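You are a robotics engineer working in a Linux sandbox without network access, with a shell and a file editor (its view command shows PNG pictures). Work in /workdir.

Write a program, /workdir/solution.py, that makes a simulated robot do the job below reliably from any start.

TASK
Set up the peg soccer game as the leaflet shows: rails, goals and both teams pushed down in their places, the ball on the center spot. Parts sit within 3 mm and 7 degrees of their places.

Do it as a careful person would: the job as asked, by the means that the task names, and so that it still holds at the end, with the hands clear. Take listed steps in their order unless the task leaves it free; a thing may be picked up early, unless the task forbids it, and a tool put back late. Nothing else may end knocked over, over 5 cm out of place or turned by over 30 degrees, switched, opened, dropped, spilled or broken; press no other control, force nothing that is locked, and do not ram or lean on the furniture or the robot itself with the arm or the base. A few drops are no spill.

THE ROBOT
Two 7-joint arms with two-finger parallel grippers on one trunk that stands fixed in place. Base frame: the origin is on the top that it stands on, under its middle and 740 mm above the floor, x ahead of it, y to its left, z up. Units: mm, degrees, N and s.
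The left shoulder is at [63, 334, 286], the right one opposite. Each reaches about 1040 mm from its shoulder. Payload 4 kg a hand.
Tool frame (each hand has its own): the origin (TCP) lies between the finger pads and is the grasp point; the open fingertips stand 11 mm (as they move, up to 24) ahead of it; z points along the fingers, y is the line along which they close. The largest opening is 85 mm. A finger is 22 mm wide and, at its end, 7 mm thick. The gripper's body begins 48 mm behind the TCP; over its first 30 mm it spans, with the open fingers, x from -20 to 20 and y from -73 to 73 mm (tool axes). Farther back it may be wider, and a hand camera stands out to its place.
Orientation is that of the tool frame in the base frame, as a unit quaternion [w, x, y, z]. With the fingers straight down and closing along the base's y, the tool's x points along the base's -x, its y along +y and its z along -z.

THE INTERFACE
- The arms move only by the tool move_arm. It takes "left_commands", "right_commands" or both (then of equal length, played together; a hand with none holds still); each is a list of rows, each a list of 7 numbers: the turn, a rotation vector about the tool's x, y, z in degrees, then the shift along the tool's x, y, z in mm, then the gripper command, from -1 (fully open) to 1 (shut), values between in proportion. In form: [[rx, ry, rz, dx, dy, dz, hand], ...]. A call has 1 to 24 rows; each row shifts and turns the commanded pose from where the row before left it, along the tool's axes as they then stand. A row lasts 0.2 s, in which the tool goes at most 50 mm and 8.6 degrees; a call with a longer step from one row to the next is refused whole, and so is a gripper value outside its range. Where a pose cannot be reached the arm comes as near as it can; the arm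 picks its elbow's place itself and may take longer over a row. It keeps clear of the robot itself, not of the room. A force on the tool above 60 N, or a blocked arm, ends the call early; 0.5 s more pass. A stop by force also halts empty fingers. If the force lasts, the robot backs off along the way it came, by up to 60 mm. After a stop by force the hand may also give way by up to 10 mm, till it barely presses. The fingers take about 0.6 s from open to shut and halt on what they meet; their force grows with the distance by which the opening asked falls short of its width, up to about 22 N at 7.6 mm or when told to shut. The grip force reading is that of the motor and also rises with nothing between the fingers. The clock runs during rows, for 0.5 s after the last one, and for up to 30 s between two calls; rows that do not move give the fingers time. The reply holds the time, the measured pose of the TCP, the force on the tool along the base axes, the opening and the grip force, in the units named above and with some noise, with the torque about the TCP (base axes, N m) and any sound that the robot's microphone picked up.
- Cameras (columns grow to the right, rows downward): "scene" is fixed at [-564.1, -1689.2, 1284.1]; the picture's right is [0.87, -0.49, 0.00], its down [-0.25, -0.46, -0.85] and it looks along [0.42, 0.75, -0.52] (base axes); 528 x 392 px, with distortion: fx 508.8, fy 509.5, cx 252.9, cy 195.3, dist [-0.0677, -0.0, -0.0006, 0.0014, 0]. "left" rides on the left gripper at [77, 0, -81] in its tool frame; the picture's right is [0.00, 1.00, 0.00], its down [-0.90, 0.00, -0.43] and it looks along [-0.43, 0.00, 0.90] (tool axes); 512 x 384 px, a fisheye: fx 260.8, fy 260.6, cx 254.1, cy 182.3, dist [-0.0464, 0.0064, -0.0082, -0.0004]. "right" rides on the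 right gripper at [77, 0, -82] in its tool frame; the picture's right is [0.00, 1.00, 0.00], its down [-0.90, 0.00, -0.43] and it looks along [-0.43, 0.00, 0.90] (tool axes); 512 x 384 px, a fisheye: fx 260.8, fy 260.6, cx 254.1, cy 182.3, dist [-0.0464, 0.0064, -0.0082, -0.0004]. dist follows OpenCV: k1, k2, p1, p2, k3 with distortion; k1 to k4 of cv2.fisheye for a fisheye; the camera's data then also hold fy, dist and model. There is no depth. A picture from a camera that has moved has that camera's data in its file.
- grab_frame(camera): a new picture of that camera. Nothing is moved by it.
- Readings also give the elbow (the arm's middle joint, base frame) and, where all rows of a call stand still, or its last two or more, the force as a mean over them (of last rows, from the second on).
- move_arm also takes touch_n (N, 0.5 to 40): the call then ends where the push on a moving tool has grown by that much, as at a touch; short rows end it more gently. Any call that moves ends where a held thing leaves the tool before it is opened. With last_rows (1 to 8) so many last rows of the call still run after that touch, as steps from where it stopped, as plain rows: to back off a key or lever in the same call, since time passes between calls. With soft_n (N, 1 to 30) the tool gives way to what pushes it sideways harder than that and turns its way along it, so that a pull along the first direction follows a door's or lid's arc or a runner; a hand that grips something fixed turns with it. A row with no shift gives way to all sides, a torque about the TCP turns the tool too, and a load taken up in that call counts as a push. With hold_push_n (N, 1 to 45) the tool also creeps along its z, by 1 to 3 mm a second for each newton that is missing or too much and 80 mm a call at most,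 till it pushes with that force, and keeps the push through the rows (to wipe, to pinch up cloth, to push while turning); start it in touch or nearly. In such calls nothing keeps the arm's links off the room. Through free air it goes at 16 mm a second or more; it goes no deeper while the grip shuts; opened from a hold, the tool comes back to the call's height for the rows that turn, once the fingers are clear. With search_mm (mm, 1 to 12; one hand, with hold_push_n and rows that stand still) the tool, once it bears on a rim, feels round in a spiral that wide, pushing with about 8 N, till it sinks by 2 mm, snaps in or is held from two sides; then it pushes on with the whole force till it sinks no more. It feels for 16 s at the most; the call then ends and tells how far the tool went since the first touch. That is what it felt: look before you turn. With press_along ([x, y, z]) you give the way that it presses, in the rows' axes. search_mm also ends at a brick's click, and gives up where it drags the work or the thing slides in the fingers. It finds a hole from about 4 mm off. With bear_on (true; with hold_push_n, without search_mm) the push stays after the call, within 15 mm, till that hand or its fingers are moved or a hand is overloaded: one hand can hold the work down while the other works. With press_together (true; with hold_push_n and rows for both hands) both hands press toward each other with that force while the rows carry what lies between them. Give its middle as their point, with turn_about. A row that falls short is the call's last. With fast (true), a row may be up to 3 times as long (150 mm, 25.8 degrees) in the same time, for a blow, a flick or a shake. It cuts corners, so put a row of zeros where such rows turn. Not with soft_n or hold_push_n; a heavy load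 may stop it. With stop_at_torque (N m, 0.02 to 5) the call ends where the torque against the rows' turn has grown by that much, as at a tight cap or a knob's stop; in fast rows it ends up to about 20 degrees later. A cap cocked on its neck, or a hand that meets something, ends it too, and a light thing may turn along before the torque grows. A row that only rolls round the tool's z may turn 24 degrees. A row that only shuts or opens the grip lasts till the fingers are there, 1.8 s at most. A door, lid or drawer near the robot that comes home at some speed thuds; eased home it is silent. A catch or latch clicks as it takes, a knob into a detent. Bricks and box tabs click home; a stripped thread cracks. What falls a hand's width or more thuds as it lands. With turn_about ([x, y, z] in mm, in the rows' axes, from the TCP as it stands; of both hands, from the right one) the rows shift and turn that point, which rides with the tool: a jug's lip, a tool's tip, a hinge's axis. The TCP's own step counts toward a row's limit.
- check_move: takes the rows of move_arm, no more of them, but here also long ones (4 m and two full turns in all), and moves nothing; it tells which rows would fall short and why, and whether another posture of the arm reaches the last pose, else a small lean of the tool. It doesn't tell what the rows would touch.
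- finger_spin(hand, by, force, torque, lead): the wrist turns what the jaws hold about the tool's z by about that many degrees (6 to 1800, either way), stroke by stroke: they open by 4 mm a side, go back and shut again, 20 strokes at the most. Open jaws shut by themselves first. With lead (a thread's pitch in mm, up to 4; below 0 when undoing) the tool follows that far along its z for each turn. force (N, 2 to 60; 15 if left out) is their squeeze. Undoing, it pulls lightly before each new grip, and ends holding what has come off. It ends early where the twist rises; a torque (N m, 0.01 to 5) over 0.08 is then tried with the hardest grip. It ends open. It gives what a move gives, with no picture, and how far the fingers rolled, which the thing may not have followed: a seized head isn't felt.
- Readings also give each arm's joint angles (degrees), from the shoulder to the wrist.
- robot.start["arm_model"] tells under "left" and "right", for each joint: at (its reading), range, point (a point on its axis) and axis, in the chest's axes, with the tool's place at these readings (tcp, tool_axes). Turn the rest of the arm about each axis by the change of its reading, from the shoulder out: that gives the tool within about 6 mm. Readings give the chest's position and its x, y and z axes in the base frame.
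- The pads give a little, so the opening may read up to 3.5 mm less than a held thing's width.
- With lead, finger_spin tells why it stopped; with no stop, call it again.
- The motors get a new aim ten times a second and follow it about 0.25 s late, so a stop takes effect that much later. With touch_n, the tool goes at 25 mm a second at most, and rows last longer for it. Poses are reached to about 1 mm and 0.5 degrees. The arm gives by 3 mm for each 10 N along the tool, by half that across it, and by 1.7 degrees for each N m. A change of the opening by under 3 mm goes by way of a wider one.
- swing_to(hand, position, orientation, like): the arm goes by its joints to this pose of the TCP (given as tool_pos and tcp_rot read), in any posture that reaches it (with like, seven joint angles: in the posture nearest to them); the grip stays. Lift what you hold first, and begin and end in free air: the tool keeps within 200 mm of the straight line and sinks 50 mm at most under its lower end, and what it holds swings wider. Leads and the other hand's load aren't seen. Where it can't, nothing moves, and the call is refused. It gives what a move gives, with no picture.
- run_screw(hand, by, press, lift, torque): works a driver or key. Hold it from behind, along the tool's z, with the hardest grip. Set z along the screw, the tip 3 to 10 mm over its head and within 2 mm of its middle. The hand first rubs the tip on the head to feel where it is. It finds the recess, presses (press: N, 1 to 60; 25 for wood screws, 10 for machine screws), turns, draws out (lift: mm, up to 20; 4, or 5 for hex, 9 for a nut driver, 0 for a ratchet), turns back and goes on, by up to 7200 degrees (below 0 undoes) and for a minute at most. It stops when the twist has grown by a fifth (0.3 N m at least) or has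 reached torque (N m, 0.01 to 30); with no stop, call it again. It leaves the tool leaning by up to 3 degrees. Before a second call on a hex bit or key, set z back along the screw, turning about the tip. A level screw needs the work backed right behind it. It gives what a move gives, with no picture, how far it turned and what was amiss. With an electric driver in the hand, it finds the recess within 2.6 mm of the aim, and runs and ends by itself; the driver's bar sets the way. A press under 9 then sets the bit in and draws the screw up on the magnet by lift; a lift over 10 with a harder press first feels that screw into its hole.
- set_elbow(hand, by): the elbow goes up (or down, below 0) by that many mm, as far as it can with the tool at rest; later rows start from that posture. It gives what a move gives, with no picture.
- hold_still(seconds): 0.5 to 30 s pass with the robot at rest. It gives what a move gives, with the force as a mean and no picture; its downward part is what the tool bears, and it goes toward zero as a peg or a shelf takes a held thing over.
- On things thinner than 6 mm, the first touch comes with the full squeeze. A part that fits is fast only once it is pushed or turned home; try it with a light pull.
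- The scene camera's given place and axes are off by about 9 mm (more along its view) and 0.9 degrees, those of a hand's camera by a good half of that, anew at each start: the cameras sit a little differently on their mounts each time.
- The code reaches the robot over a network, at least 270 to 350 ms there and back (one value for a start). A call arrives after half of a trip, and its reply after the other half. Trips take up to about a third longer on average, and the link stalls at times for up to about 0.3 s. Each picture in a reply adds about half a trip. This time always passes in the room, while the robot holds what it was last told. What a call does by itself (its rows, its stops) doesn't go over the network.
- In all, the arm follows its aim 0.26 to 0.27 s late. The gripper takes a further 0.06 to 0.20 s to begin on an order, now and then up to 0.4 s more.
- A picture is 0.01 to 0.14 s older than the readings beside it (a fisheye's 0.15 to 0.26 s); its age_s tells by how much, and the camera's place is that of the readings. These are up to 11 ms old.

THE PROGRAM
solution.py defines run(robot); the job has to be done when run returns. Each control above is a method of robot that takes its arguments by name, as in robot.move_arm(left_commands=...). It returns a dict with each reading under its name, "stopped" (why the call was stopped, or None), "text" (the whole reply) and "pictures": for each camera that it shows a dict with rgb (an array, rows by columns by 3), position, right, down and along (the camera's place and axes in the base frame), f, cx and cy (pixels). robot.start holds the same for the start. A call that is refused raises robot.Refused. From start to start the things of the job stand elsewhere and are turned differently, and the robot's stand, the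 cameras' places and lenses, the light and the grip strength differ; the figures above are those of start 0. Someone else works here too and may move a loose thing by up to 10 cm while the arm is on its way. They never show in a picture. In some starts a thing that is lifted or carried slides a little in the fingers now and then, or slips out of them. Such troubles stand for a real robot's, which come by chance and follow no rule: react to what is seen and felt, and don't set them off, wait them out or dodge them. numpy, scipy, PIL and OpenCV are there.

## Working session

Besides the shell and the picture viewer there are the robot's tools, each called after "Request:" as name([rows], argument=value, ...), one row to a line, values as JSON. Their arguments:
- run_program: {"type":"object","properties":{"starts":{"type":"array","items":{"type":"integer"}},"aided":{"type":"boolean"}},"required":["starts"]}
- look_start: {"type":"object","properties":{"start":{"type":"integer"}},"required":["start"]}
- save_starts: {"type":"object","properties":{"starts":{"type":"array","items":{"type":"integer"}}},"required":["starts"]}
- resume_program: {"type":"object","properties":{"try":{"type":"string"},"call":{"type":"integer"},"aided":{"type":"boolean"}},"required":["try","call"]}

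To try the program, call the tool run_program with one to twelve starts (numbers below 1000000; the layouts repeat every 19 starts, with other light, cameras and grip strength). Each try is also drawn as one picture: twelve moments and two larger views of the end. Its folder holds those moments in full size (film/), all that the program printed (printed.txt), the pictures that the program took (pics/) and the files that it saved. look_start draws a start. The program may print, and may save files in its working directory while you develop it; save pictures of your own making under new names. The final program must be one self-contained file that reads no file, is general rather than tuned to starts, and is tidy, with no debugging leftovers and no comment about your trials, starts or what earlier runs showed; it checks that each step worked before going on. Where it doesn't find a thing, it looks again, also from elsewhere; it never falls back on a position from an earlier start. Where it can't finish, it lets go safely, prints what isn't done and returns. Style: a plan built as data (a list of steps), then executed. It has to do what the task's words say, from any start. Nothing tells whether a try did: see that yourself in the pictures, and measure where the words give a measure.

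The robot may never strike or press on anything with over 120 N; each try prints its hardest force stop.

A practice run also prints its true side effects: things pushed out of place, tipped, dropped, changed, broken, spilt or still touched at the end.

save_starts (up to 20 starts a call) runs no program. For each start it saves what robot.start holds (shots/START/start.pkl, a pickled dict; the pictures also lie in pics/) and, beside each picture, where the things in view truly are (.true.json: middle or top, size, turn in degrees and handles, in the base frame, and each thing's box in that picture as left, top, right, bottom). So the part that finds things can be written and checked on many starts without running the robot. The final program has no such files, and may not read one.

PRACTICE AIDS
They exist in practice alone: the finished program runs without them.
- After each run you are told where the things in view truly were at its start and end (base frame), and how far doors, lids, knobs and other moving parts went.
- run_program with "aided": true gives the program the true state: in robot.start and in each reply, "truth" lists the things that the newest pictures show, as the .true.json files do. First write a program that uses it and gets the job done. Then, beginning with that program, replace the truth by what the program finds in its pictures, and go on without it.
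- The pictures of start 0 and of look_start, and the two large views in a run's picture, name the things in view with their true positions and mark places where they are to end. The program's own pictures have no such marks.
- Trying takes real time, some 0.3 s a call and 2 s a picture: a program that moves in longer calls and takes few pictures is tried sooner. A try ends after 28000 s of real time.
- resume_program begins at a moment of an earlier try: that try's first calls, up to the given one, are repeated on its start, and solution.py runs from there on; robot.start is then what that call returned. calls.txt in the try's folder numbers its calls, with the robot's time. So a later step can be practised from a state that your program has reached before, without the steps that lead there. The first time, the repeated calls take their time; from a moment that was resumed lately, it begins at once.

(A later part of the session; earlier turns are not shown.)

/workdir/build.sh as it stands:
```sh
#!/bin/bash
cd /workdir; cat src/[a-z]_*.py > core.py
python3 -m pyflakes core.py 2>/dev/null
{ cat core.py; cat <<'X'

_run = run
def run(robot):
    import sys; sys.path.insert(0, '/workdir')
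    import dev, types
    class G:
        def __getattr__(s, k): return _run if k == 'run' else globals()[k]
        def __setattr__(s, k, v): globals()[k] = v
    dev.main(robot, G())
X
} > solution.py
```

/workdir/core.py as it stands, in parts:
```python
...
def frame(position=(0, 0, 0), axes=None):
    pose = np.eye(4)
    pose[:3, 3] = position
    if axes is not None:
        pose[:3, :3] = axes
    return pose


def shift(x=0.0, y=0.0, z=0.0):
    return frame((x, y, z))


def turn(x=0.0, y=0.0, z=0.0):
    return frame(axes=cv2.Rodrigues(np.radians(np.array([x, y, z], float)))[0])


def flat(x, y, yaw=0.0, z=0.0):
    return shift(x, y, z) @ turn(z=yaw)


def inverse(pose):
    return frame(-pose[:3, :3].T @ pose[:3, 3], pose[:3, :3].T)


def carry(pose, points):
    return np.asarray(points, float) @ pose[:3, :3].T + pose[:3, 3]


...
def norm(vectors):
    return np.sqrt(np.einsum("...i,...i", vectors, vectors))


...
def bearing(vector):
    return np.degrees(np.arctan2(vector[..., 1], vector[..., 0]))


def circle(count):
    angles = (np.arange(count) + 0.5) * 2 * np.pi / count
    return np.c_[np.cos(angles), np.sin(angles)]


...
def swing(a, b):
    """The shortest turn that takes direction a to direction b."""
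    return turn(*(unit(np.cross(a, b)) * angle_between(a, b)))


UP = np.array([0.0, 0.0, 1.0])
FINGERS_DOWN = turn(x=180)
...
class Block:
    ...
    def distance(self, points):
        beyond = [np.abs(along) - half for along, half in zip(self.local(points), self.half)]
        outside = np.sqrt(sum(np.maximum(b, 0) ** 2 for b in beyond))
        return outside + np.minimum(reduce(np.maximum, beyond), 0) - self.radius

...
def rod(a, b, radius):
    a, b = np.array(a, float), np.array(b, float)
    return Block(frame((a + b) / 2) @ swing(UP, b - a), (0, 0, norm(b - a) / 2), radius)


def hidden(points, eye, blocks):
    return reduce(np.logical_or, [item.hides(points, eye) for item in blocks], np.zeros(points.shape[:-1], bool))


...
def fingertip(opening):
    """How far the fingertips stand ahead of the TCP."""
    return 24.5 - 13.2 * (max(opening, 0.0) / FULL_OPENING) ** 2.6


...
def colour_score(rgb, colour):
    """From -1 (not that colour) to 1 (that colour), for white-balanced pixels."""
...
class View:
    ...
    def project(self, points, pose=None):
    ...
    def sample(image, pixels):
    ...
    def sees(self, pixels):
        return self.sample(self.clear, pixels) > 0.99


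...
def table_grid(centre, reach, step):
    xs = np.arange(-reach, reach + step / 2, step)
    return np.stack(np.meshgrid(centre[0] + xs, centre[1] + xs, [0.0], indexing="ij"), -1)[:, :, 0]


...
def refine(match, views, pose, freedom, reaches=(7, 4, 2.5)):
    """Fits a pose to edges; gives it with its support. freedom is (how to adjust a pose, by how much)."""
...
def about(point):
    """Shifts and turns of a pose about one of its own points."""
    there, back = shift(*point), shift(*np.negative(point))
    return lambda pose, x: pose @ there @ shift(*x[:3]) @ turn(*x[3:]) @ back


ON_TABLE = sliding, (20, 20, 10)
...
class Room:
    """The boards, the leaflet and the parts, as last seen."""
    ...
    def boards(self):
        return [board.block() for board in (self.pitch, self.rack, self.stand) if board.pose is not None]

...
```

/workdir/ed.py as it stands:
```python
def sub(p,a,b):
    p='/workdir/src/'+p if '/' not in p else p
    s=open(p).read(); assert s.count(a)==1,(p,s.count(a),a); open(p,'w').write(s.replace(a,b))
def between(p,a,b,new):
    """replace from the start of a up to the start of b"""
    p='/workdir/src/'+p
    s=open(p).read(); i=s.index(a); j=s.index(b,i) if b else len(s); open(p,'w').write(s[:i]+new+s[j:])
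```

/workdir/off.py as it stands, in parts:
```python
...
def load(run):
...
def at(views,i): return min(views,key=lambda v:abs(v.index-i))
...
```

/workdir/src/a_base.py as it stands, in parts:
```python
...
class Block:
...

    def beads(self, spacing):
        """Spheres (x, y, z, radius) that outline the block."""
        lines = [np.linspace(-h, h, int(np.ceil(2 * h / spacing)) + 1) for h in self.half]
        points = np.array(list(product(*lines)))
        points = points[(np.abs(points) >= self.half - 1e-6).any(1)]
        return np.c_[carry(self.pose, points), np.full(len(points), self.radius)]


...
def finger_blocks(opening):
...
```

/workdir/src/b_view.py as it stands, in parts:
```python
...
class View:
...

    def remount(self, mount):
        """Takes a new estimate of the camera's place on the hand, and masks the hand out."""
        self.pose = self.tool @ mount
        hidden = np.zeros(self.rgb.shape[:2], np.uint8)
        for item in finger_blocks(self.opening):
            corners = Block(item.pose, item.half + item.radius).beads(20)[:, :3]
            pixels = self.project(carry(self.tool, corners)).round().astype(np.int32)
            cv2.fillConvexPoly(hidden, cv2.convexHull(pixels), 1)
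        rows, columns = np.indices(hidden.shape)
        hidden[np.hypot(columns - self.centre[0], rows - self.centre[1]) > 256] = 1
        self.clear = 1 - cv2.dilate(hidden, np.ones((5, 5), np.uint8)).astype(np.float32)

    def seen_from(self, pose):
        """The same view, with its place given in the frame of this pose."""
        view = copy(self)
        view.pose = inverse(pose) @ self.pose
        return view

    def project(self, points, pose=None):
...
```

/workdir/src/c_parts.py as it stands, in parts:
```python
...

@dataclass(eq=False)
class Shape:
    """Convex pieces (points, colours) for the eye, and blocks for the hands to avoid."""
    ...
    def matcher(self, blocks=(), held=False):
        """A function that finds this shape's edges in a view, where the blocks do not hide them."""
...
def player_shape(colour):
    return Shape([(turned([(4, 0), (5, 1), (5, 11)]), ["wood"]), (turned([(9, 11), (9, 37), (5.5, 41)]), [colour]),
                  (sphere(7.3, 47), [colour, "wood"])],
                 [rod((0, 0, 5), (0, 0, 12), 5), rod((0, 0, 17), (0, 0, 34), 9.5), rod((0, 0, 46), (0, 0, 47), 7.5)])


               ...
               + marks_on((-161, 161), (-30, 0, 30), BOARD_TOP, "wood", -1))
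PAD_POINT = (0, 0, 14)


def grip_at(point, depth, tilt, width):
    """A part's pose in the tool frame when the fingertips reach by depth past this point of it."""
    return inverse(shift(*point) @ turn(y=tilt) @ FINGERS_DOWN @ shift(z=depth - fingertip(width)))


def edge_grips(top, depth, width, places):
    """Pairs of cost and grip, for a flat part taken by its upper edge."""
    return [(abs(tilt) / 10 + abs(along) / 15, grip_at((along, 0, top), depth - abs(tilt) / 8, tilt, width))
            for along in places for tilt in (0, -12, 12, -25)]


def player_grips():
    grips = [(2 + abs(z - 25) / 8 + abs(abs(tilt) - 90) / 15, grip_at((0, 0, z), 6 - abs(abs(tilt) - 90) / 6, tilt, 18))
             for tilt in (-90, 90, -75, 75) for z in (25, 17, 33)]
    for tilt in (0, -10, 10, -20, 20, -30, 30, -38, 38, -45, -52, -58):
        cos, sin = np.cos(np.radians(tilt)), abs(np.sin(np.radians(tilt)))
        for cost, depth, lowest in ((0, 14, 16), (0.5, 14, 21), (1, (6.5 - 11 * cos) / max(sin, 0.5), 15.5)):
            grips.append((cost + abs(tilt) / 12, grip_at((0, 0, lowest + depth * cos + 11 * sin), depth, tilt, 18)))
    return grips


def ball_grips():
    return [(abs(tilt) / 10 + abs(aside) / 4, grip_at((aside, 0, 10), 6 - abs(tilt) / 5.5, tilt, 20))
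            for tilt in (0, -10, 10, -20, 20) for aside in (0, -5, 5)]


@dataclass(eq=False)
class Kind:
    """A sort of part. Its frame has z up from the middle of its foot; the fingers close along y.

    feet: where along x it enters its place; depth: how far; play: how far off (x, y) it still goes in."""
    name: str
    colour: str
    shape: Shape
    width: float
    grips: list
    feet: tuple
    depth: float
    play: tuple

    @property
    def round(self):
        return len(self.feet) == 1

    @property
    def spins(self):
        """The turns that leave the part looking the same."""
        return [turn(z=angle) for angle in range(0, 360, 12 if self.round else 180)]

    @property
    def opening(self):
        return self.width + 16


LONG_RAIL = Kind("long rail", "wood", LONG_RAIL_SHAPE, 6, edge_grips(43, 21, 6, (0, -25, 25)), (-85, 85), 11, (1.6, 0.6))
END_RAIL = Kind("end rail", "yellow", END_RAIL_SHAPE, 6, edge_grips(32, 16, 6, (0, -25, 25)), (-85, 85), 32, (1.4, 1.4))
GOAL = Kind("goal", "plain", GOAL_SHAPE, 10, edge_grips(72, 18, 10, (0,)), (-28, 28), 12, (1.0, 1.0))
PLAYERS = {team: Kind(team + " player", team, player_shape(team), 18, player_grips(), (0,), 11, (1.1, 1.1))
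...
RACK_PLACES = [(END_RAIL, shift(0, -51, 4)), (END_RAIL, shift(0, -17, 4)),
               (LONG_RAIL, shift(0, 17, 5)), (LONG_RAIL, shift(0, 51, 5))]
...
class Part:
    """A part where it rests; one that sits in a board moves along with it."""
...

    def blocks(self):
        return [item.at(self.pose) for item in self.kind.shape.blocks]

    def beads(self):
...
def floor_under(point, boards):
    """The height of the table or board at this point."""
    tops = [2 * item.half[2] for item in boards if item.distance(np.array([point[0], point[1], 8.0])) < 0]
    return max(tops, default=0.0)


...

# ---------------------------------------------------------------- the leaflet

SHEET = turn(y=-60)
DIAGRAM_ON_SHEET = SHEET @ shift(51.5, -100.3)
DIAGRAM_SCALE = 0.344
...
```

View /workdir/v/m.png

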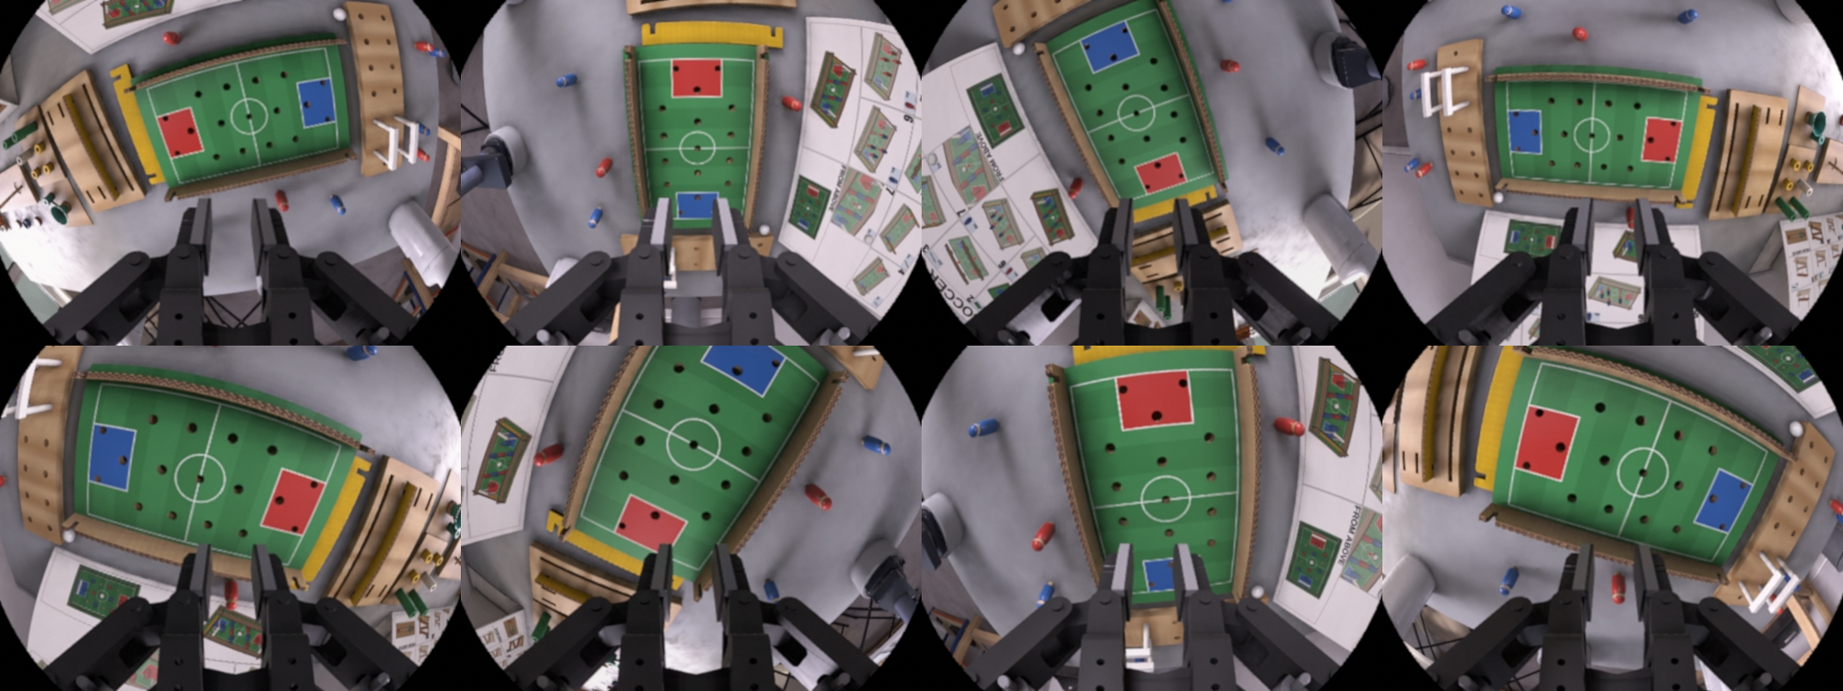

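```bash
cd /workdir; cp -r src src_014; cat ed.py; cat > e1.py <<'E'
from ed import *
F='c_parts.py'
sub(F,'''[rod((0, 0, 5), (0, 0, 12), 5), rod((0, 0, 17), (0, 0, 34), 9.5), rod((0, 0, 46), (0, 0, 47), 7.5)])''',
'''[rod((0, 0, 17), (0, 0, 34), 9.5), rod((0, 0, 5), (0, 0, 12), 5), rod((0, 0, 46), (0, 0, 47), 7.5)])''')
between(F,'PAD_POINT = (0, 0, 14)','@dataclass(eq=False)\nclass Kind:','''PAD_POINT = (0, 0, 14)
FROM_TOP, FROM_FOOT, FROM_FACES = turn(), turn(x=180), (turn(x=90), turn(x=-90))


@dataclass(eq=False)
class Grip:
    """A part's pose in the tool frame, its width between the pads, and the opening with which it is taken."""
    cost: float
    pose: np.ndarray
    width: float
    opening: float


def grip_at(cost, point, depth, width, tilt=0.0, side=FROM_TOP, margin=16):
    """The grip from this side in which the fingertips reach by depth past this point of the part."""
    tool = shift(*point) @ side @ turn(y=tilt) @ FINGERS_DOWN @ shift(z=depth - fingertip(width))
    return Grip(cost, inverse(tool), width, width + margin)


def edge_grips(top, depth, width, places):
    return [grip_at(abs(tilt) / 10 + abs(along) / 15, (along, 0, top), depth - abs(tilt) / 8, width, tilt)
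            for along in places for tilt in (0, -12, 12, -25)]


def rail_grips(top, depth, far_places):
    """Grips by the upper edge and, for a rail that has fallen, by either edge or across its height."""
    grips = edge_grips(top, depth, 6, (0, -25, 25, -50, 50))
    for along in (0, 25, -25, 50, -50, *far_places, *np.negative(far_places)):
        cost = 9 + abs(abs(along) - 50) / 40
        for more, reach in ((0, 15), (1.5, 8)):
            grips += [grip_at(cost + more, (along, 0, z), reach, 6, 0, side)
                      for z, side in ((top, FROM_TOP), (top - 32, FROM_FOOT))]
        for (more, reach), side, margin in product(((0, 6), (0.5, 1.5), (2, 0)), FROM_FACES, (16, 8)):
            grips.append(grip_at(cost + more + 16 / margin - 1, (along, 0, top - 16), reach, 32, 0, side, margin))
    return grips


def goal_grips():
    """Grips by the bar and, for a goal that has fallen, across its posts."""
    return edge_grips(72, 18, 10, (0,)) + [
        grip_at(9 + abs(tilt) / 20 + (8 - reach) / 6 + abs(z - 34) / 15 + 14 / margin, (0, 0, z), reach, 64, tilt,
                turn(x=90) @ turn(z=spin), margin)
        for z, reach, tilt, spin, margin in product((34, 18), (8, 3.2, 1.5), (0, -30, 30), (90, -90), (14, 8))]


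def player_grips():
    """Grips across the body and, for a player that lies in a tight spot, from head to foot."""
    grips = [grip_at(2 + abs(z - 25) / 8 + abs(abs(tilt) - 90) / 15, (0, 0, z), 6 - abs(abs(tilt) - 90) / 6, 18, tilt)
             for tilt in (-90, 90, -75, 75) for z in (25, 17, 33)]
    for tilt in (0, -10, 10, -20, 20, -30, 30, -38, 38, -45, -52, -58):
        cos, sin = np.cos(np.radians(tilt)), abs(np.sin(np.radians(tilt)))
        for cost, depth, lowest in ((0, 14, 16), (0.5, 14, 21), (1, (6.5 - 11 * cos) / max(sin, 0.5), 15.5)):
            grips.append(grip_at(cost + abs(tilt) / 12, (0, 0, lowest + depth * cos + 11 * sin), depth, 18, tilt))
    return grips + [grip_at(9 + abs(aside) / 5, (aside, 0, 27), 6, 54, 0, side, 12)
                    for aside in (0, -6, 6) for side in FROM_FACES]


def ball_grips():
    return [grip_at(abs(tilt) / 10 + abs(aside) / 4 + 16 / margin - 1, (aside, 0, 10), 6 - abs(tilt) / 5.5, 20, tilt,
                    margin=margin) for tilt in (0, -10, 10, -20, 20) for aside in (0, -5, 5) for margin in (16, 8)]


''')
sub(F,'''    """A sort of part. Its frame has z up from the middle of its foot; the fingers close along y.
''','''    """A sort of part. Its frame has z up from the middle of its foot, and y across its width.
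''')
sub(F,'''
    @property
    def opening(self):
        return self.width + 16
''','')
sub(F,'edge_grips(43, 21, 6, (0, -25, 25))','rail_grips(43, 21, (115, 135))')
sub(F,'edge_grips(32, 16, 6, (0, -25, 25))','rail_grips(32, 16, (68, 89))')
sub(F,'10, edge_grips(72, 18, 10, (0,)), (-28, 28)','10, goal_grips(), (-28, 28)')
sub(F,'''    def blocks(self):
        return [item.at(self.pose) for item in self.kind.shape.blocks]
''','''    @property
    def core(self):
        """The middle of its main piece."""
        return self.blocks()[0].pose[:3, 3]

    def blocks(self):
        return [item.at(self.pose) for item in self.kind.shape.blocks]
''')
sub(F,'''

# ---------------------------------------------------------------- the leaflet
''','''

CELL = np.array([3.0, 3.0, 6.0])


def edge_volume(colour, views, centre, cells, blocks):
    """For each cell over the table: whether the views show an edge of this colour there, in each of twelve
    directions, and last the colour itself. Indexed by direction, height, x and y; from -100 to 100."""
    fine = table_grid(centre, cells * CELL[0], CELL[0] / 2)
    normals = circle(24)[:12] @ turn(z=-82.5)[:2, :2]
    volume = np.zeros((13, 40, 2 * cells + 1, 2 * cells + 1), np.int16)
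    for level in range(16):
        points = fine + (level + 0.5) * CELL[2] * UP
        total, count = 0.0, 0.5
        for view in views:
            pixels = view.project(points)
            colours = view.sample(view.rgb, pixels)
            own = colour_score(colours, colour)
            slopes = np.stack(np.gradient(colours, axis=(0, 1)), -1) / (colours.mean(2) + 40)[..., None, None]
            across = norm(np.moveaxis(slopes @ normals.T, 2, 3))
            edges = (across - 1.5 * np.roll(across, 6, 2)) * (cv2.dilate(own, np.ones((5, 5))) > 0)[..., None]
            edges = np.clip(ndimage.maximum_filter(edges, (4, 4, 1)) / 0.04 - 1, -1, 1)
            seen = view.sees(pixels[::2, ::2]) & ~hidden(points[::2, ::2], view.eye, blocks)
            total, count = total + np.dstack([edges, own])[::2, ::2] * seen[..., None], count + seen
        taken = np.min([item.distance(points[::2, ::2]) for item in blocks], 0) < 2
        volume[:, level] = np.moveaxis(np.where(taken[..., None], -50, 100 * total / count[..., None]), 2, 0)
    return volume


def search_fallen(kind, views, centre, reach, blocks):
    """Tries a rail's or a goal's outline at all places and turns near the centre; gives the likeliest poses."""
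    shape = kind.shape
    outline, tangents = shape.outline(shape.middle + (0, 1e4, 0), norm(shape.size) / 1.2e5)[:2]
    inside = np.vstack([carry(item.pose, np.outer((-0.7, 0, 0.7), item.half == item.half.max()) * item.half)
                        for item in shape.blocks[:3]])
    marks = (np.vstack([outline, inside]) - shape.middle) * (1, 0, 1)
    margin, half = int(norm(marks).max() / CELL[0]) + 1, int(reach / CELL[0])
    volume = edge_volume(kind.colour, views, centre, half + margin, blocks)
    slopes = [np.degrees(np.arcsin(rise / shape.size[0])) for rise in range(-72, 73, 18) if abs(rise) < 0.7 * shape.size[0]]
    turns = [turn(z=yaw) @ turn(y=slope) @ turn(x=lean) for yaw in np.linspace(0, 360, 3 * margin, False)
             for slope in slopes for lean in np.linspace(0, 180, 7 if shape.size[2] < 50 else 11)]
    size = 2 * half + 1
    best, found = np.full((size, size), -np.inf), np.zeros((size, size, 2), int)
    for index, rotation in enumerate(turns):
        offsets = np.round(carry(rotation, marks) / CELL).astype(int)
        lowest = offsets[:, 2].min()
        directions = [*np.round(bearing(carry(rotation, tangents)) / 15).astype(int) % 12, *[12] * len(inside)]
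        total = np.zeros((9, size, size), np.int16)
        for direction, (i, j, k) in zip(directions, offsets + (margin, margin, -lowest)):
            total += volume[direction, k:k + 9, i:i + size, j:j + size]
        better = total.max(0) > best
        best[better] = total[:, better].max(0)
        found[better, 0], found[better, 1] = index, total[:, better].argmax(0) - lowest
    cells = np.argwhere(best == ndimage.maximum_filter(best, 7))
    return [shift(*(np.array([i - half, j - half, found[i, j, 1] + 0.5]) * CELL + (*centre[:2], 0)))
            @ turns[found[i, j, 0]] @ shift(*-shape.middle) for i, j in sorted(cells, key=lambda c: -best[tuple(c)])[:10]]


def fit_fallen(kind, views, starts, boards, blocks):
    """The best fit of a rail or a goal from any of these poses, either way up."""
    middle, match = kind.shape.middle, kind.shape.matcher(blocks)
    pivot = about(middle)

    def fitted(pose, freedom=(pivot, (6, 6, 6, 15, 6, 6))):
        fit = refine(match, views, pose, freedom)
        core = Part(kind, fit.pose).core
        fit.share *= fit.hits / (fit.hits + 20) * all(item.distance(core) > 1 for item in blocks)
        return fit

    web = about(kind.shape.blocks[0].pose[:3, 3] if kind is not GOAL else middle)
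    fits = [fitted(web(pose, (0, 0, 0, flip, 0, 0))) for pose in starts for flip in (0, 180)]
    best = max(fits, key=lambda fit: fit.share)
    best = max([fitted(pivot(best.pose, (x, 0, 0, lean, 0, 0))) for x in (0, -10, 10) for lean in (0, -20, 20)],
               key=lambda fit: fit.share)
    centre = carry(best.pose, middle)
    level = swing(best.pose[:3, 1], UP * np.sign(best.pose[2, 1])) @ best.pose
    lying = frame((*centre[:2], floor_under(centre, boards) + kind.width / 2), level[:3, :3]) @ shift(*-middle)
    lying = fitted(lying, ON_TABLE)
    return lying if lying.share > best.share - 0.03 else best


# ---------------------------------------------------------------- the leaflet
''')
E
python3 e1.py && ./build.sh; cat > t_fallen.py <<'E'
import time,sys
from off import *
views,extra,log=load('runs/014_start6')
vs=[v for v in views if v.index>163]
room=Room([np.array([63,334.]),np.array([63,-334.])]); room.pitch.pose=extra['pitch']; room.leaflet=room.pitch.pose@shift(164.5)
room.rack.pose=flat(386,270.7,4.7)
room.parts=[Part(LONG_RAIL,room.pitch.pose@flat(x,0,90,7)) for x in (85,-85)]+[Part(END_RAIL,room.rack.pose@RACK_PLACES[1][1])]
for sel in (vs[:4],vs[4:]):
    t=time.time(); starts=search_fallen(END_RAIL,sel,np.array([380,130,0.]),180,room.blocks()); print(time.time()-t)
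    for p in starts: print(carry(p,END_RAIL.shape.middle),p[:3,0],p[:3,2])
    t=time.time(); fit=fit_fallen(END_RAIL,sel,starts,room.boards(),room.blocks()); print(time.time()-t,fit.share,fit.hits,carry(fit.pose,END_RAIL.shape.middle),fit.pose[:3,0],fit.pose[:3,2])
E
python3 t_fallen.py
```

```text
def sub(p,a,b):
    p='/workdir/src/'+p if '/' not in p else p
    s=open(p).read(); assert s.count(a)==1,(p,s.count(a),a); open(p,'w').write(s.replace(a,b))
def between(p,a,b,new):
    """replace from the start of a up to the start of b"""
    p='/workdir/src/'+p
    s=open(p).read(); i=s.index(a); j=s.index(b,i) if b else len(s); open(p,'w').write(s[:i]+new+s[j:])
58.49883484840393
[389. 163.   9.] [-1.  0.  0.] [ 0.    0.87 -0.5 ]
[389. 238.  45.] [1.   0.06 0.  ] [ 0.03 -0.5   0.87]
[368. 163.   9.] [-1.  0.  0.] [ 0.    0.87 -0.5 ]
[410. 163.   9.] [1. 0. 0.] [ 0.   -0.87  0.5 ]
[374. 211.  75.] [-0.87 -0.34  0.36] [-0.48  0.74 -0.47]
[359. 205.  81.] [-0.87 -0.34  0.36] [-0.48  0.74 -0.47]
[410. 187.  99.] [ 0.87 -0.34  0.36] [-0.47 -0.35  0.81]
[464. 151.  27.] [ 0.99  0.06 -0.09] [-0.09 -0.01 -1.  ]
[278. 139.  93.] [-0.93 -0.06  0.36] [0.36 0.02 0.93]
[464. 163.   3.] [1. 0. 0.] [ 0. -1.  0.]
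5.081207036972046 0.8987727301934074 374 [390.31 163.8    3.  ] [-1.   -0.01  0.  ] [ 0.01 -1.   -0.  ]
59.40485715866089
[392. 172.  15.] [-1.  0.  0.] [ 0.    0.5  -0.87]
[389. 148.  15.] [-1.  0.  0.] [ 0.    0.5  -0.87]
[383. 229.  45.] [-0.98 -0.18  0.09] [-0.17  0.48 -0.86]
[368. 172.  15.] [-1.  0.  0.] [ 0.    0.5  -0.87]
[362. 196.  81.] [-0.87 -0.34  0.36] [-0.47  0.35 -0.81]
[347. 190.  87.] [-0.87 -0.34  0.36] [-0.47  0.35 -0.81]
[332. 181.  93.] [-0.87 -0.34  0.36] [-0.47  0.35 -0.81]
[416. 196.  87.] [ 0.96 -0.12  0.27] [-0.24 -0.84  0.48]
[347. 271.  99.] [-0.2  -0.91  0.36] [-0.08 -0.35 -0.93]
[371. 262.  87.] [ 0.26  0.9  -0.36] [ 0.96 -0.27  0.  ]
4.595500946044922 0.7556691152986267 182 [391.98 247.33  24.24] [-0.99 -0.13  0.04] [0.03 0.03 1.  ]
```

```bash
cd /workdir; cat > t_vol.py <<'E'
import time,sys,cProfile,pstats
from off import *
views,extra,log=load('runs/014_start6')
vs=[v for v in views if v.index>163]
room=Room([np.array([63,334.]),np.array([63,-334.])]); room.pitch.pose=extra['pitch']; room.leaflet=room.pitch.pose@shift(164.5)
room.rack.pose=flat(386,270.7,4.7)
room.parts=[Part(LONG_RAIL,room.pitch.pose@flat(x,0,90,7)) for x in (85,-85)]+[Part(END_RAIL,room.rack.pose@RACK_PLACES[1][1])]
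print(room.parts[-1].middle, [t for t in vs[0].truth if 'rail' in t['name']])
pr=cProfile.Profile(); pr.enable()
vol=edge_volume('yellow',vs[:4],np.array([380,130,0.]),90,room.blocks())
pr.disable(); pstats.Stats(pr).sort_stats('tottime').print_stats(8)
im=np.vstack([np.hstack([vol[d,l] for l in range(6)]) for d in (0,3,6,12)])
cv2.imwrite('v/m.png',cv2.resize(((im+100)*1.27).astype(np.uint8),None,fx=1.5,fy=1.5))
E
python3 t_vol.py | cut -c1-600 | head -30
```

```text
[387.39 253.76  20.  ] [{'name': 'long rail', 'centre': [450.0, -5.0, 29.0], 'size': [300.0, 6.0, 43.0], 'yaw': 90.0, 'tilt': 0, 'foot_top_z': [7.0, 50.0]}, {'name': 'end rail', 'centre': [391.0, 163.0, 3.0], 'size': [200.0, 6.0, 32.0], 'yaw': 0.0, 'tilt': 90, 'foot_top_z': [0.0, 6.0]}, {'name': 'long rail', 'centre': [280.0, -4.0, 29.0], 'size': [300.0, 6.0, 43.0], 'yaw': -90.0, 'tilt': 0, 'foot_top_z': [7.0, 50.0]}, {'name': 'end rail', 'centre': [388.0, 253.0, 20.0], 'size': [200.0, 6.0, 32.0], 'yaw': 5.0, 'tilt': 0, 'foot_top_z': [4.0, 36.0]}]
         29862 function calls in 21.779 seconds

   Ordered by: internal time
   List reduced from 141 to 8 due to restriction <8>

   ncalls  tottime  percall  cumtime  percall filename:lineno(function)
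        1    6.423    6.423   21.779   21.779 /workdir/core.py:884(edge_volume)
     4320    3.983    0.001    3.983    0.001 /workdir/core.py:129(local)
     1920    3.560    0.002    6.798    0.004 /workdir/core.py:142(hides)
      128    2.194    0.017    2.194    0.017 {built-in method scipy.ndimage._nd_image.min_or_max_filter1d}
       64    1.400    0.022    1.400    0.022 /workdir/core.py:299(project)
       64    0.759    0.012    0.759    0.012 {built-in method numpy._core._multiarray_umath.c_einsum}
```

View /workdir/v/m.png

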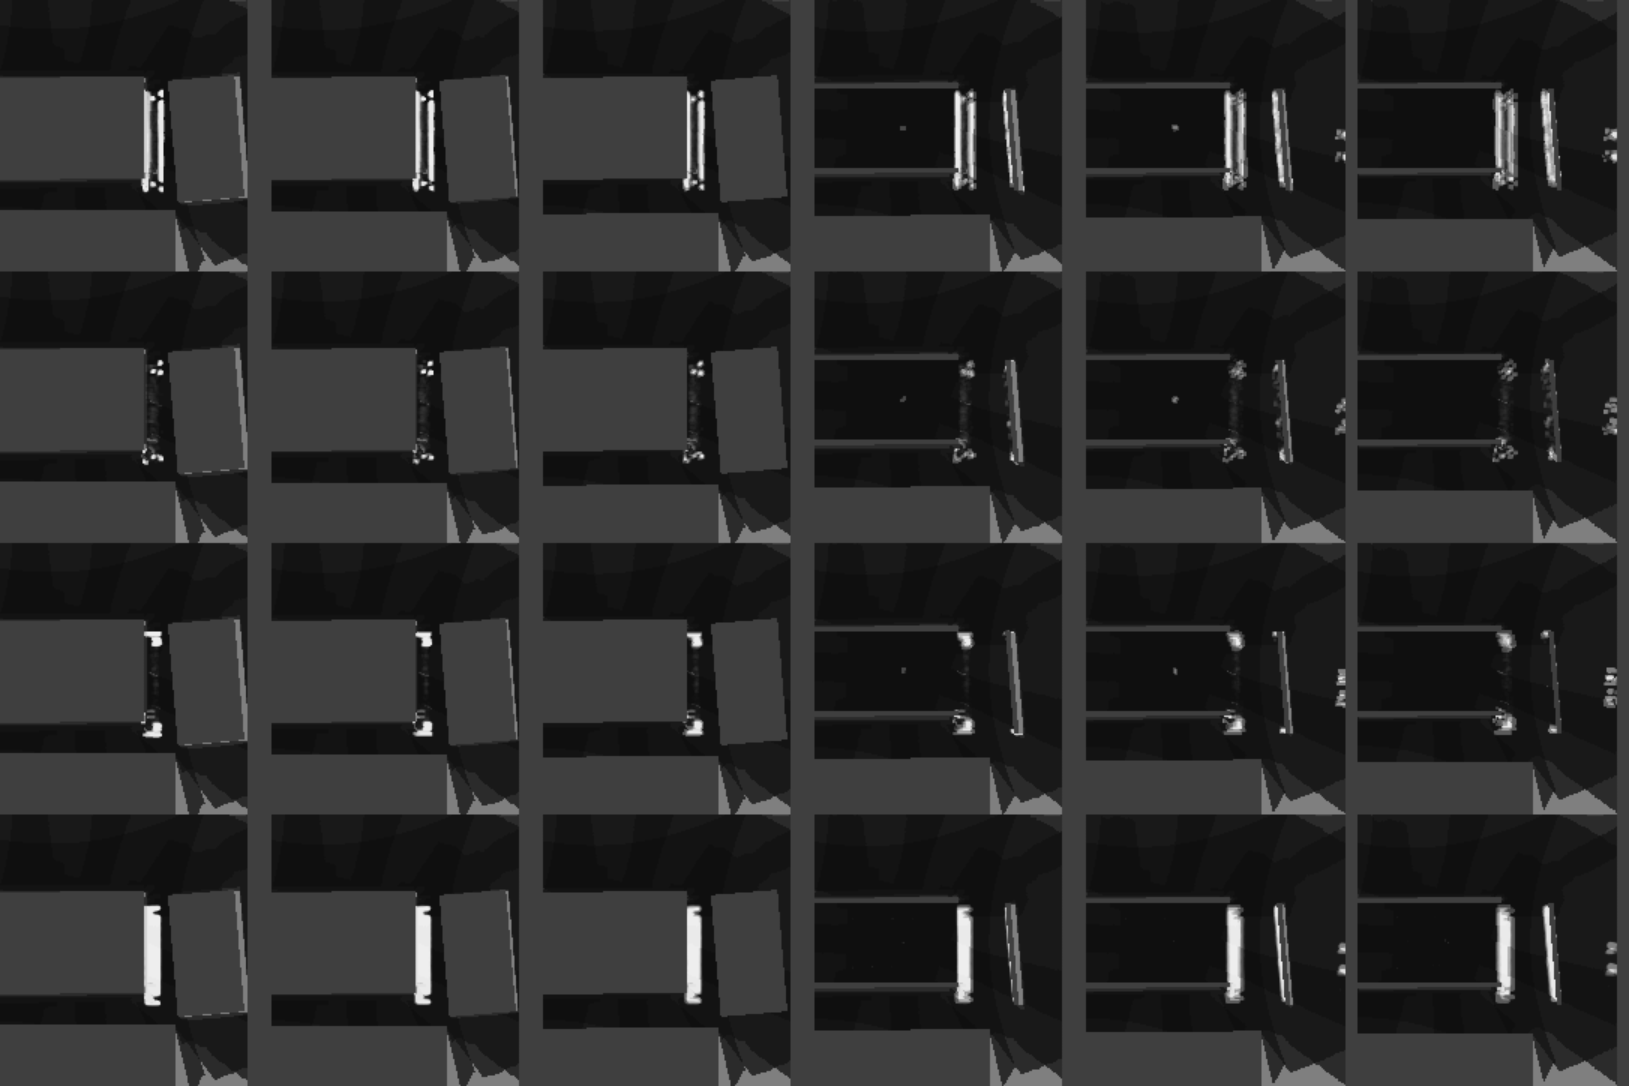

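```bash
cd /workdir; cat > e2.py <<'E'
from ed import *
F='b_view.py'
between(F,'    def remount(self, mount):','    def seen_from(self, pose):','''    def remount(self, mount):
        """Takes a new estimate of the camera's place on the hand, and masks the hand and the lens's rim out."""
        self.pose = self.tool @ mount
        rows, columns = np.indices(self.white.shape)
        self.clear = np.float32(np.hypot(columns - self.centre[0], rows - self.centre[1]) < 254)
        self.clear = self.without([item.at(self.tool) for item in finger_blocks(self.opening)]).clear

    def without(self, blocks):
        """The same view with these blocks masked out."""
        covered = np.zeros(self.white.shape, np.uint8)
        for item in blocks:
            for piece in item.pieces(50):
                cv2.fillConvexPoly(covered, cv2.convexHull(self.project(piece).round().astype(np.int32)), 1)
        view = copy(self)
        view.clear = self.clear * (1 - cv2.dilate(covered, np.ones((5, 5), np.uint8)))
        return view

''')
F='a_base.py'
sub(F,'''    def beads(self, spacing):
''','''    def pieces(self, length):
        """The corners of the pieces that the block gives when it is cut to this length."""
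        cuts = [np.linspace(-h, h, int(2 * h / length) + 2) for h in self.half + self.radius]
        return [carry(self.pose, list(product(*spans))) for spans in product(*[zip(c, c[1:]) for c in cuts])]

    def beads(self, spacing):
''')
F='c_parts.py'
between(F,'CELL = np.array(','# ---------------------------------------------------------------- the leaflet','''CELL = np.array([4.0, 4.0, 6.0])


def edge_volume(colour, views, centre, cells, boards):
    """How clearly the views show an edge of this colour in each cell over the table, from 0 to 6.

    Indexed by the edge's direction (in steps of 30 degrees; a seventh entry is for the colour alone), height, x, y."""
    grid = table_grid(centre, cells * CELL[0], CELL[0])
    normals = np.float32(circle(12)[:6] @ turn(z=-75)[:2, :2])
    volume = np.zeros((7, 40, *grid.shape[:2]), np.uint8)
    for level in range(16):
        points = grid + (level + 0.5) * CELL[2] * UP
        total, count = 0.0, 0.7
        for view in views:
            pixels = np.float32(view.project(points))
            colours = view.sample(view.rgb, cv2.resize(pixels, None, fx=2, fy=2))
            own = np.maximum(colour_score(colours, colour), 0)
            slopes = np.gradient(np.log(colours + 40), axis=(0, 1))
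            across = np.dstack([norm(x * slopes[0] + y * slopes[1]) for x, y in normals])
            edges = (across - 1.5 * np.roll(across, 3, 2)) * cv2.dilate(own, np.ones((3, 3)))[..., None]
            edges = np.clip(cv2.dilate(edges, np.ones((4, 4))) / 0.07, 0, 1)
            seen = (view.sees(pixels) & ~hidden(points, view.eye, boards))[..., None]
            total, count = total + seen * np.dstack([edges, own])[1::2, 1::2], count + seen
        volume[:, level] = np.moveaxis(np.round(7 * (total / count) ** 1.5), 2, 0)
    return np.minimum(volume, 6)


def search_fallen(kind, views, centre, reach, boards):
    """Tries a rail's or a goal's outline at all places and turns near the centre; gives the likeliest poses."""
    shape = kind.shape
    outline, tangents = shape.outline(shape.middle + (0, 1e4, 0), 1e-4)[:2]
    chosen = np.linspace(0, len(outline) - 1, 32).astype(int)
    inside = np.vstack([carry(item.pose, np.outer((-0.7, 0, 0.7), item.half == item.half.max()) * item.half)
                        for item in shape.blocks[:3]])
    marks = (np.vstack([outline[chosen], inside]) - shape.middle) * (1, 0, 1)
    margin, half = int(norm(marks).max() / CELL[0]) + 1, int(reach / CELL[0])
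    volume = edge_volume(kind.colour, views, centre, half + margin, boards)
    slopes = [np.degrees(np.arcsin(rise)) for rise in np.arange(-72, 73, 18) / shape.size[0] if abs(rise) < 0.7]
    turns = [turn(z=yaw) @ turn(y=slope) @ turn(x=lean) for yaw in np.linspace(0, 360, 4 * margin, False)
             for slope in slopes for lean in np.linspace(0, 180, 7 if shape.size[2] < 50 else 11)]
    size = 2 * half + 1
    best, found = np.zeros((size, size), np.uint8), np.zeros((size, size, 2), int)
    for index, rotation in enumerate(turns):
        offsets = np.round(carry(rotation, marks) / CELL).astype(int)
        lowest = offsets[:, 2].min()
        directions = [*np.round(bearing(carry(rotation, tangents[chosen])) / 30).astype(int) % 6, *[6] * len(inside)]
        total = np.zeros((9, size, size), np.uint8)
        for direction, (i, j, k) in zip(directions, (offsets + (margin, margin, -lowest)).tolist()):
            total += volume[direction, k:k + 9, i:i + size, j:j + size]
        better = total.max(0) > best
        best[better] = total[:, better].max(0)
        found[better, 0], found[better, 1] = index, total[:, better].argmax(0) - lowest
    poses = []
    for _ in range(10):
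        i, j = np.unravel_index(best.argmax(), best.shape)
        best[max(i - 3, 0):i + 4, max(j - 3, 0):j + 4] = 0
        middle = np.array([i - half, j - half, found[i, j, 1] + 0.5]) * CELL + (*centre[:2], 0)
        poses.append(shift(*middle) @ turns[found[i, j, 0]] @ shift(*-shape.middle))
    return poses


def fit_fallen(kind, views, starts, boards):
    """The best fit of a rail or a goal from any of these poses, either way up."""
    middle, match = kind.shape.middle, kind.shape.matcher(boards)
    pivot = about(middle if kind is GOAL else kind.shape.blocks[0].pose[:3, 3])

    def fitted(pose, freedom=(pivot, (6, 6, 6, 15, 6, 6))):
        fit = refine(match, views, pose, freedom)
        fit.share *= fit.hits / (fit.hits + 20)
        return fit

    best = max((fitted(pivot(pose, (0, 0, 0, flip, 0, 0))) for pose in starts for flip in (0, 180)),
               key=lambda fit: fit.share)
    best = max((fitted(pivot(best.pose, (x, 0, 0, lean, 0, 0))) for x in (0, -10, 10) for lean in (0, -20, 20)),
               key=lambda fit: fit.share)
    centre = carry(best.pose, middle)
    level = swing(best.pose[:3, 1], UP * np.sign(best.pose[2, 1])) @ best.pose
    lying = frame((*centre[:2], floor_under(centre, boards) + kind.width / 2), level[:3, :3]) @ shift(*-middle)
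    lying = fitted(lying, ON_TABLE)
    return lying if lying.share > best.share - 0.03 else best


''')
E
python3 e2.py && ./build.sh; cat > t_fallen.py <<'E'
import time,sys
from off import *
views,extra,log=load('runs/014_start6')
vs=[v for v in views if v.index>163]
room=Room([np.array([63,334.]),np.array([63,-334.])]); room.pitch.pose=extra['pitch']; room.leaflet=room.pitch.pose@shift(164.5)
room.rack.pose=flat(386,270.7,4.7)
room.parts=[Part(LONG_RAIL,room.pitch.pose@flat(x,0,90,7)) for x in (85,-85)]+[Part(END_RAIL,room.rack.pose@RACK_PLACES[1][1])]
for sel in (vs[:4],vs[4:]):
    sel=[v.without([b for p in room.parts for b in p.blocks()]) for v in sel]
    t=time.time(); starts=search_fallen(END_RAIL,sel,np.array([380,130,0.]),160,room.boards()); print(time.time()-t)
    for p in starts[:5]: print(carry(p,END_RAIL.shape.middle),p[:3,0],p[:3,2])
    t=time.time(); fit=fit_fallen(END_RAIL,sel,starts,room.boards()); print(time.time()-t,fit.share,fit.hits,carry(fit.pose,END_RAIL.shape.middle),fit.pose[:3,0],fit.pose[:3,2])
E
python3 t_fallen.py
```

```text
12.378392219543457
[388. 170.  15.] [-1.  0.  0.] [ 0.    0.5  -0.87]
[372. 170.  15.] [-1.  0.  0.] [ 0.    0.5  -0.87]
[404. 150.  15.] [1. 0. 0.] [ 0.   -0.5   0.87]
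[372. 150.  15.] [-1.  0.  0.] [ 0.    0.5  -0.87]
[408. 170.  15.] [1. 0. 0.] [ 0.   -0.5   0.87]
3.9973185062408447 0.7807663564100821 339 [371.79 163.49   3.  ] [-1.   -0.01  0.  ] [-0.01  1.   -0.  ]
12.16047978401184
[396. 150.  15.] [1. 0. 0.] [ 0.   -0.5   0.87]
[376. 146.  21.] [-1.  0.  0.] [ 0.    0.5  -0.87]
[384. 170.  15.] [-1.  0.  0.] [ 0.    0.5  -0.87]
[412. 146.  21.] [1. 0. 0.] [ 0.   -0.5   0.87]
[344. 146.  21.] [-1.  0.  0.] [ 0.    0.5  -0.87]
3.8847646713256836 0.843265503875969 236 [389.86 163.79   3.  ] [-1. -0.  0.] [-0.  1.  0.]
```

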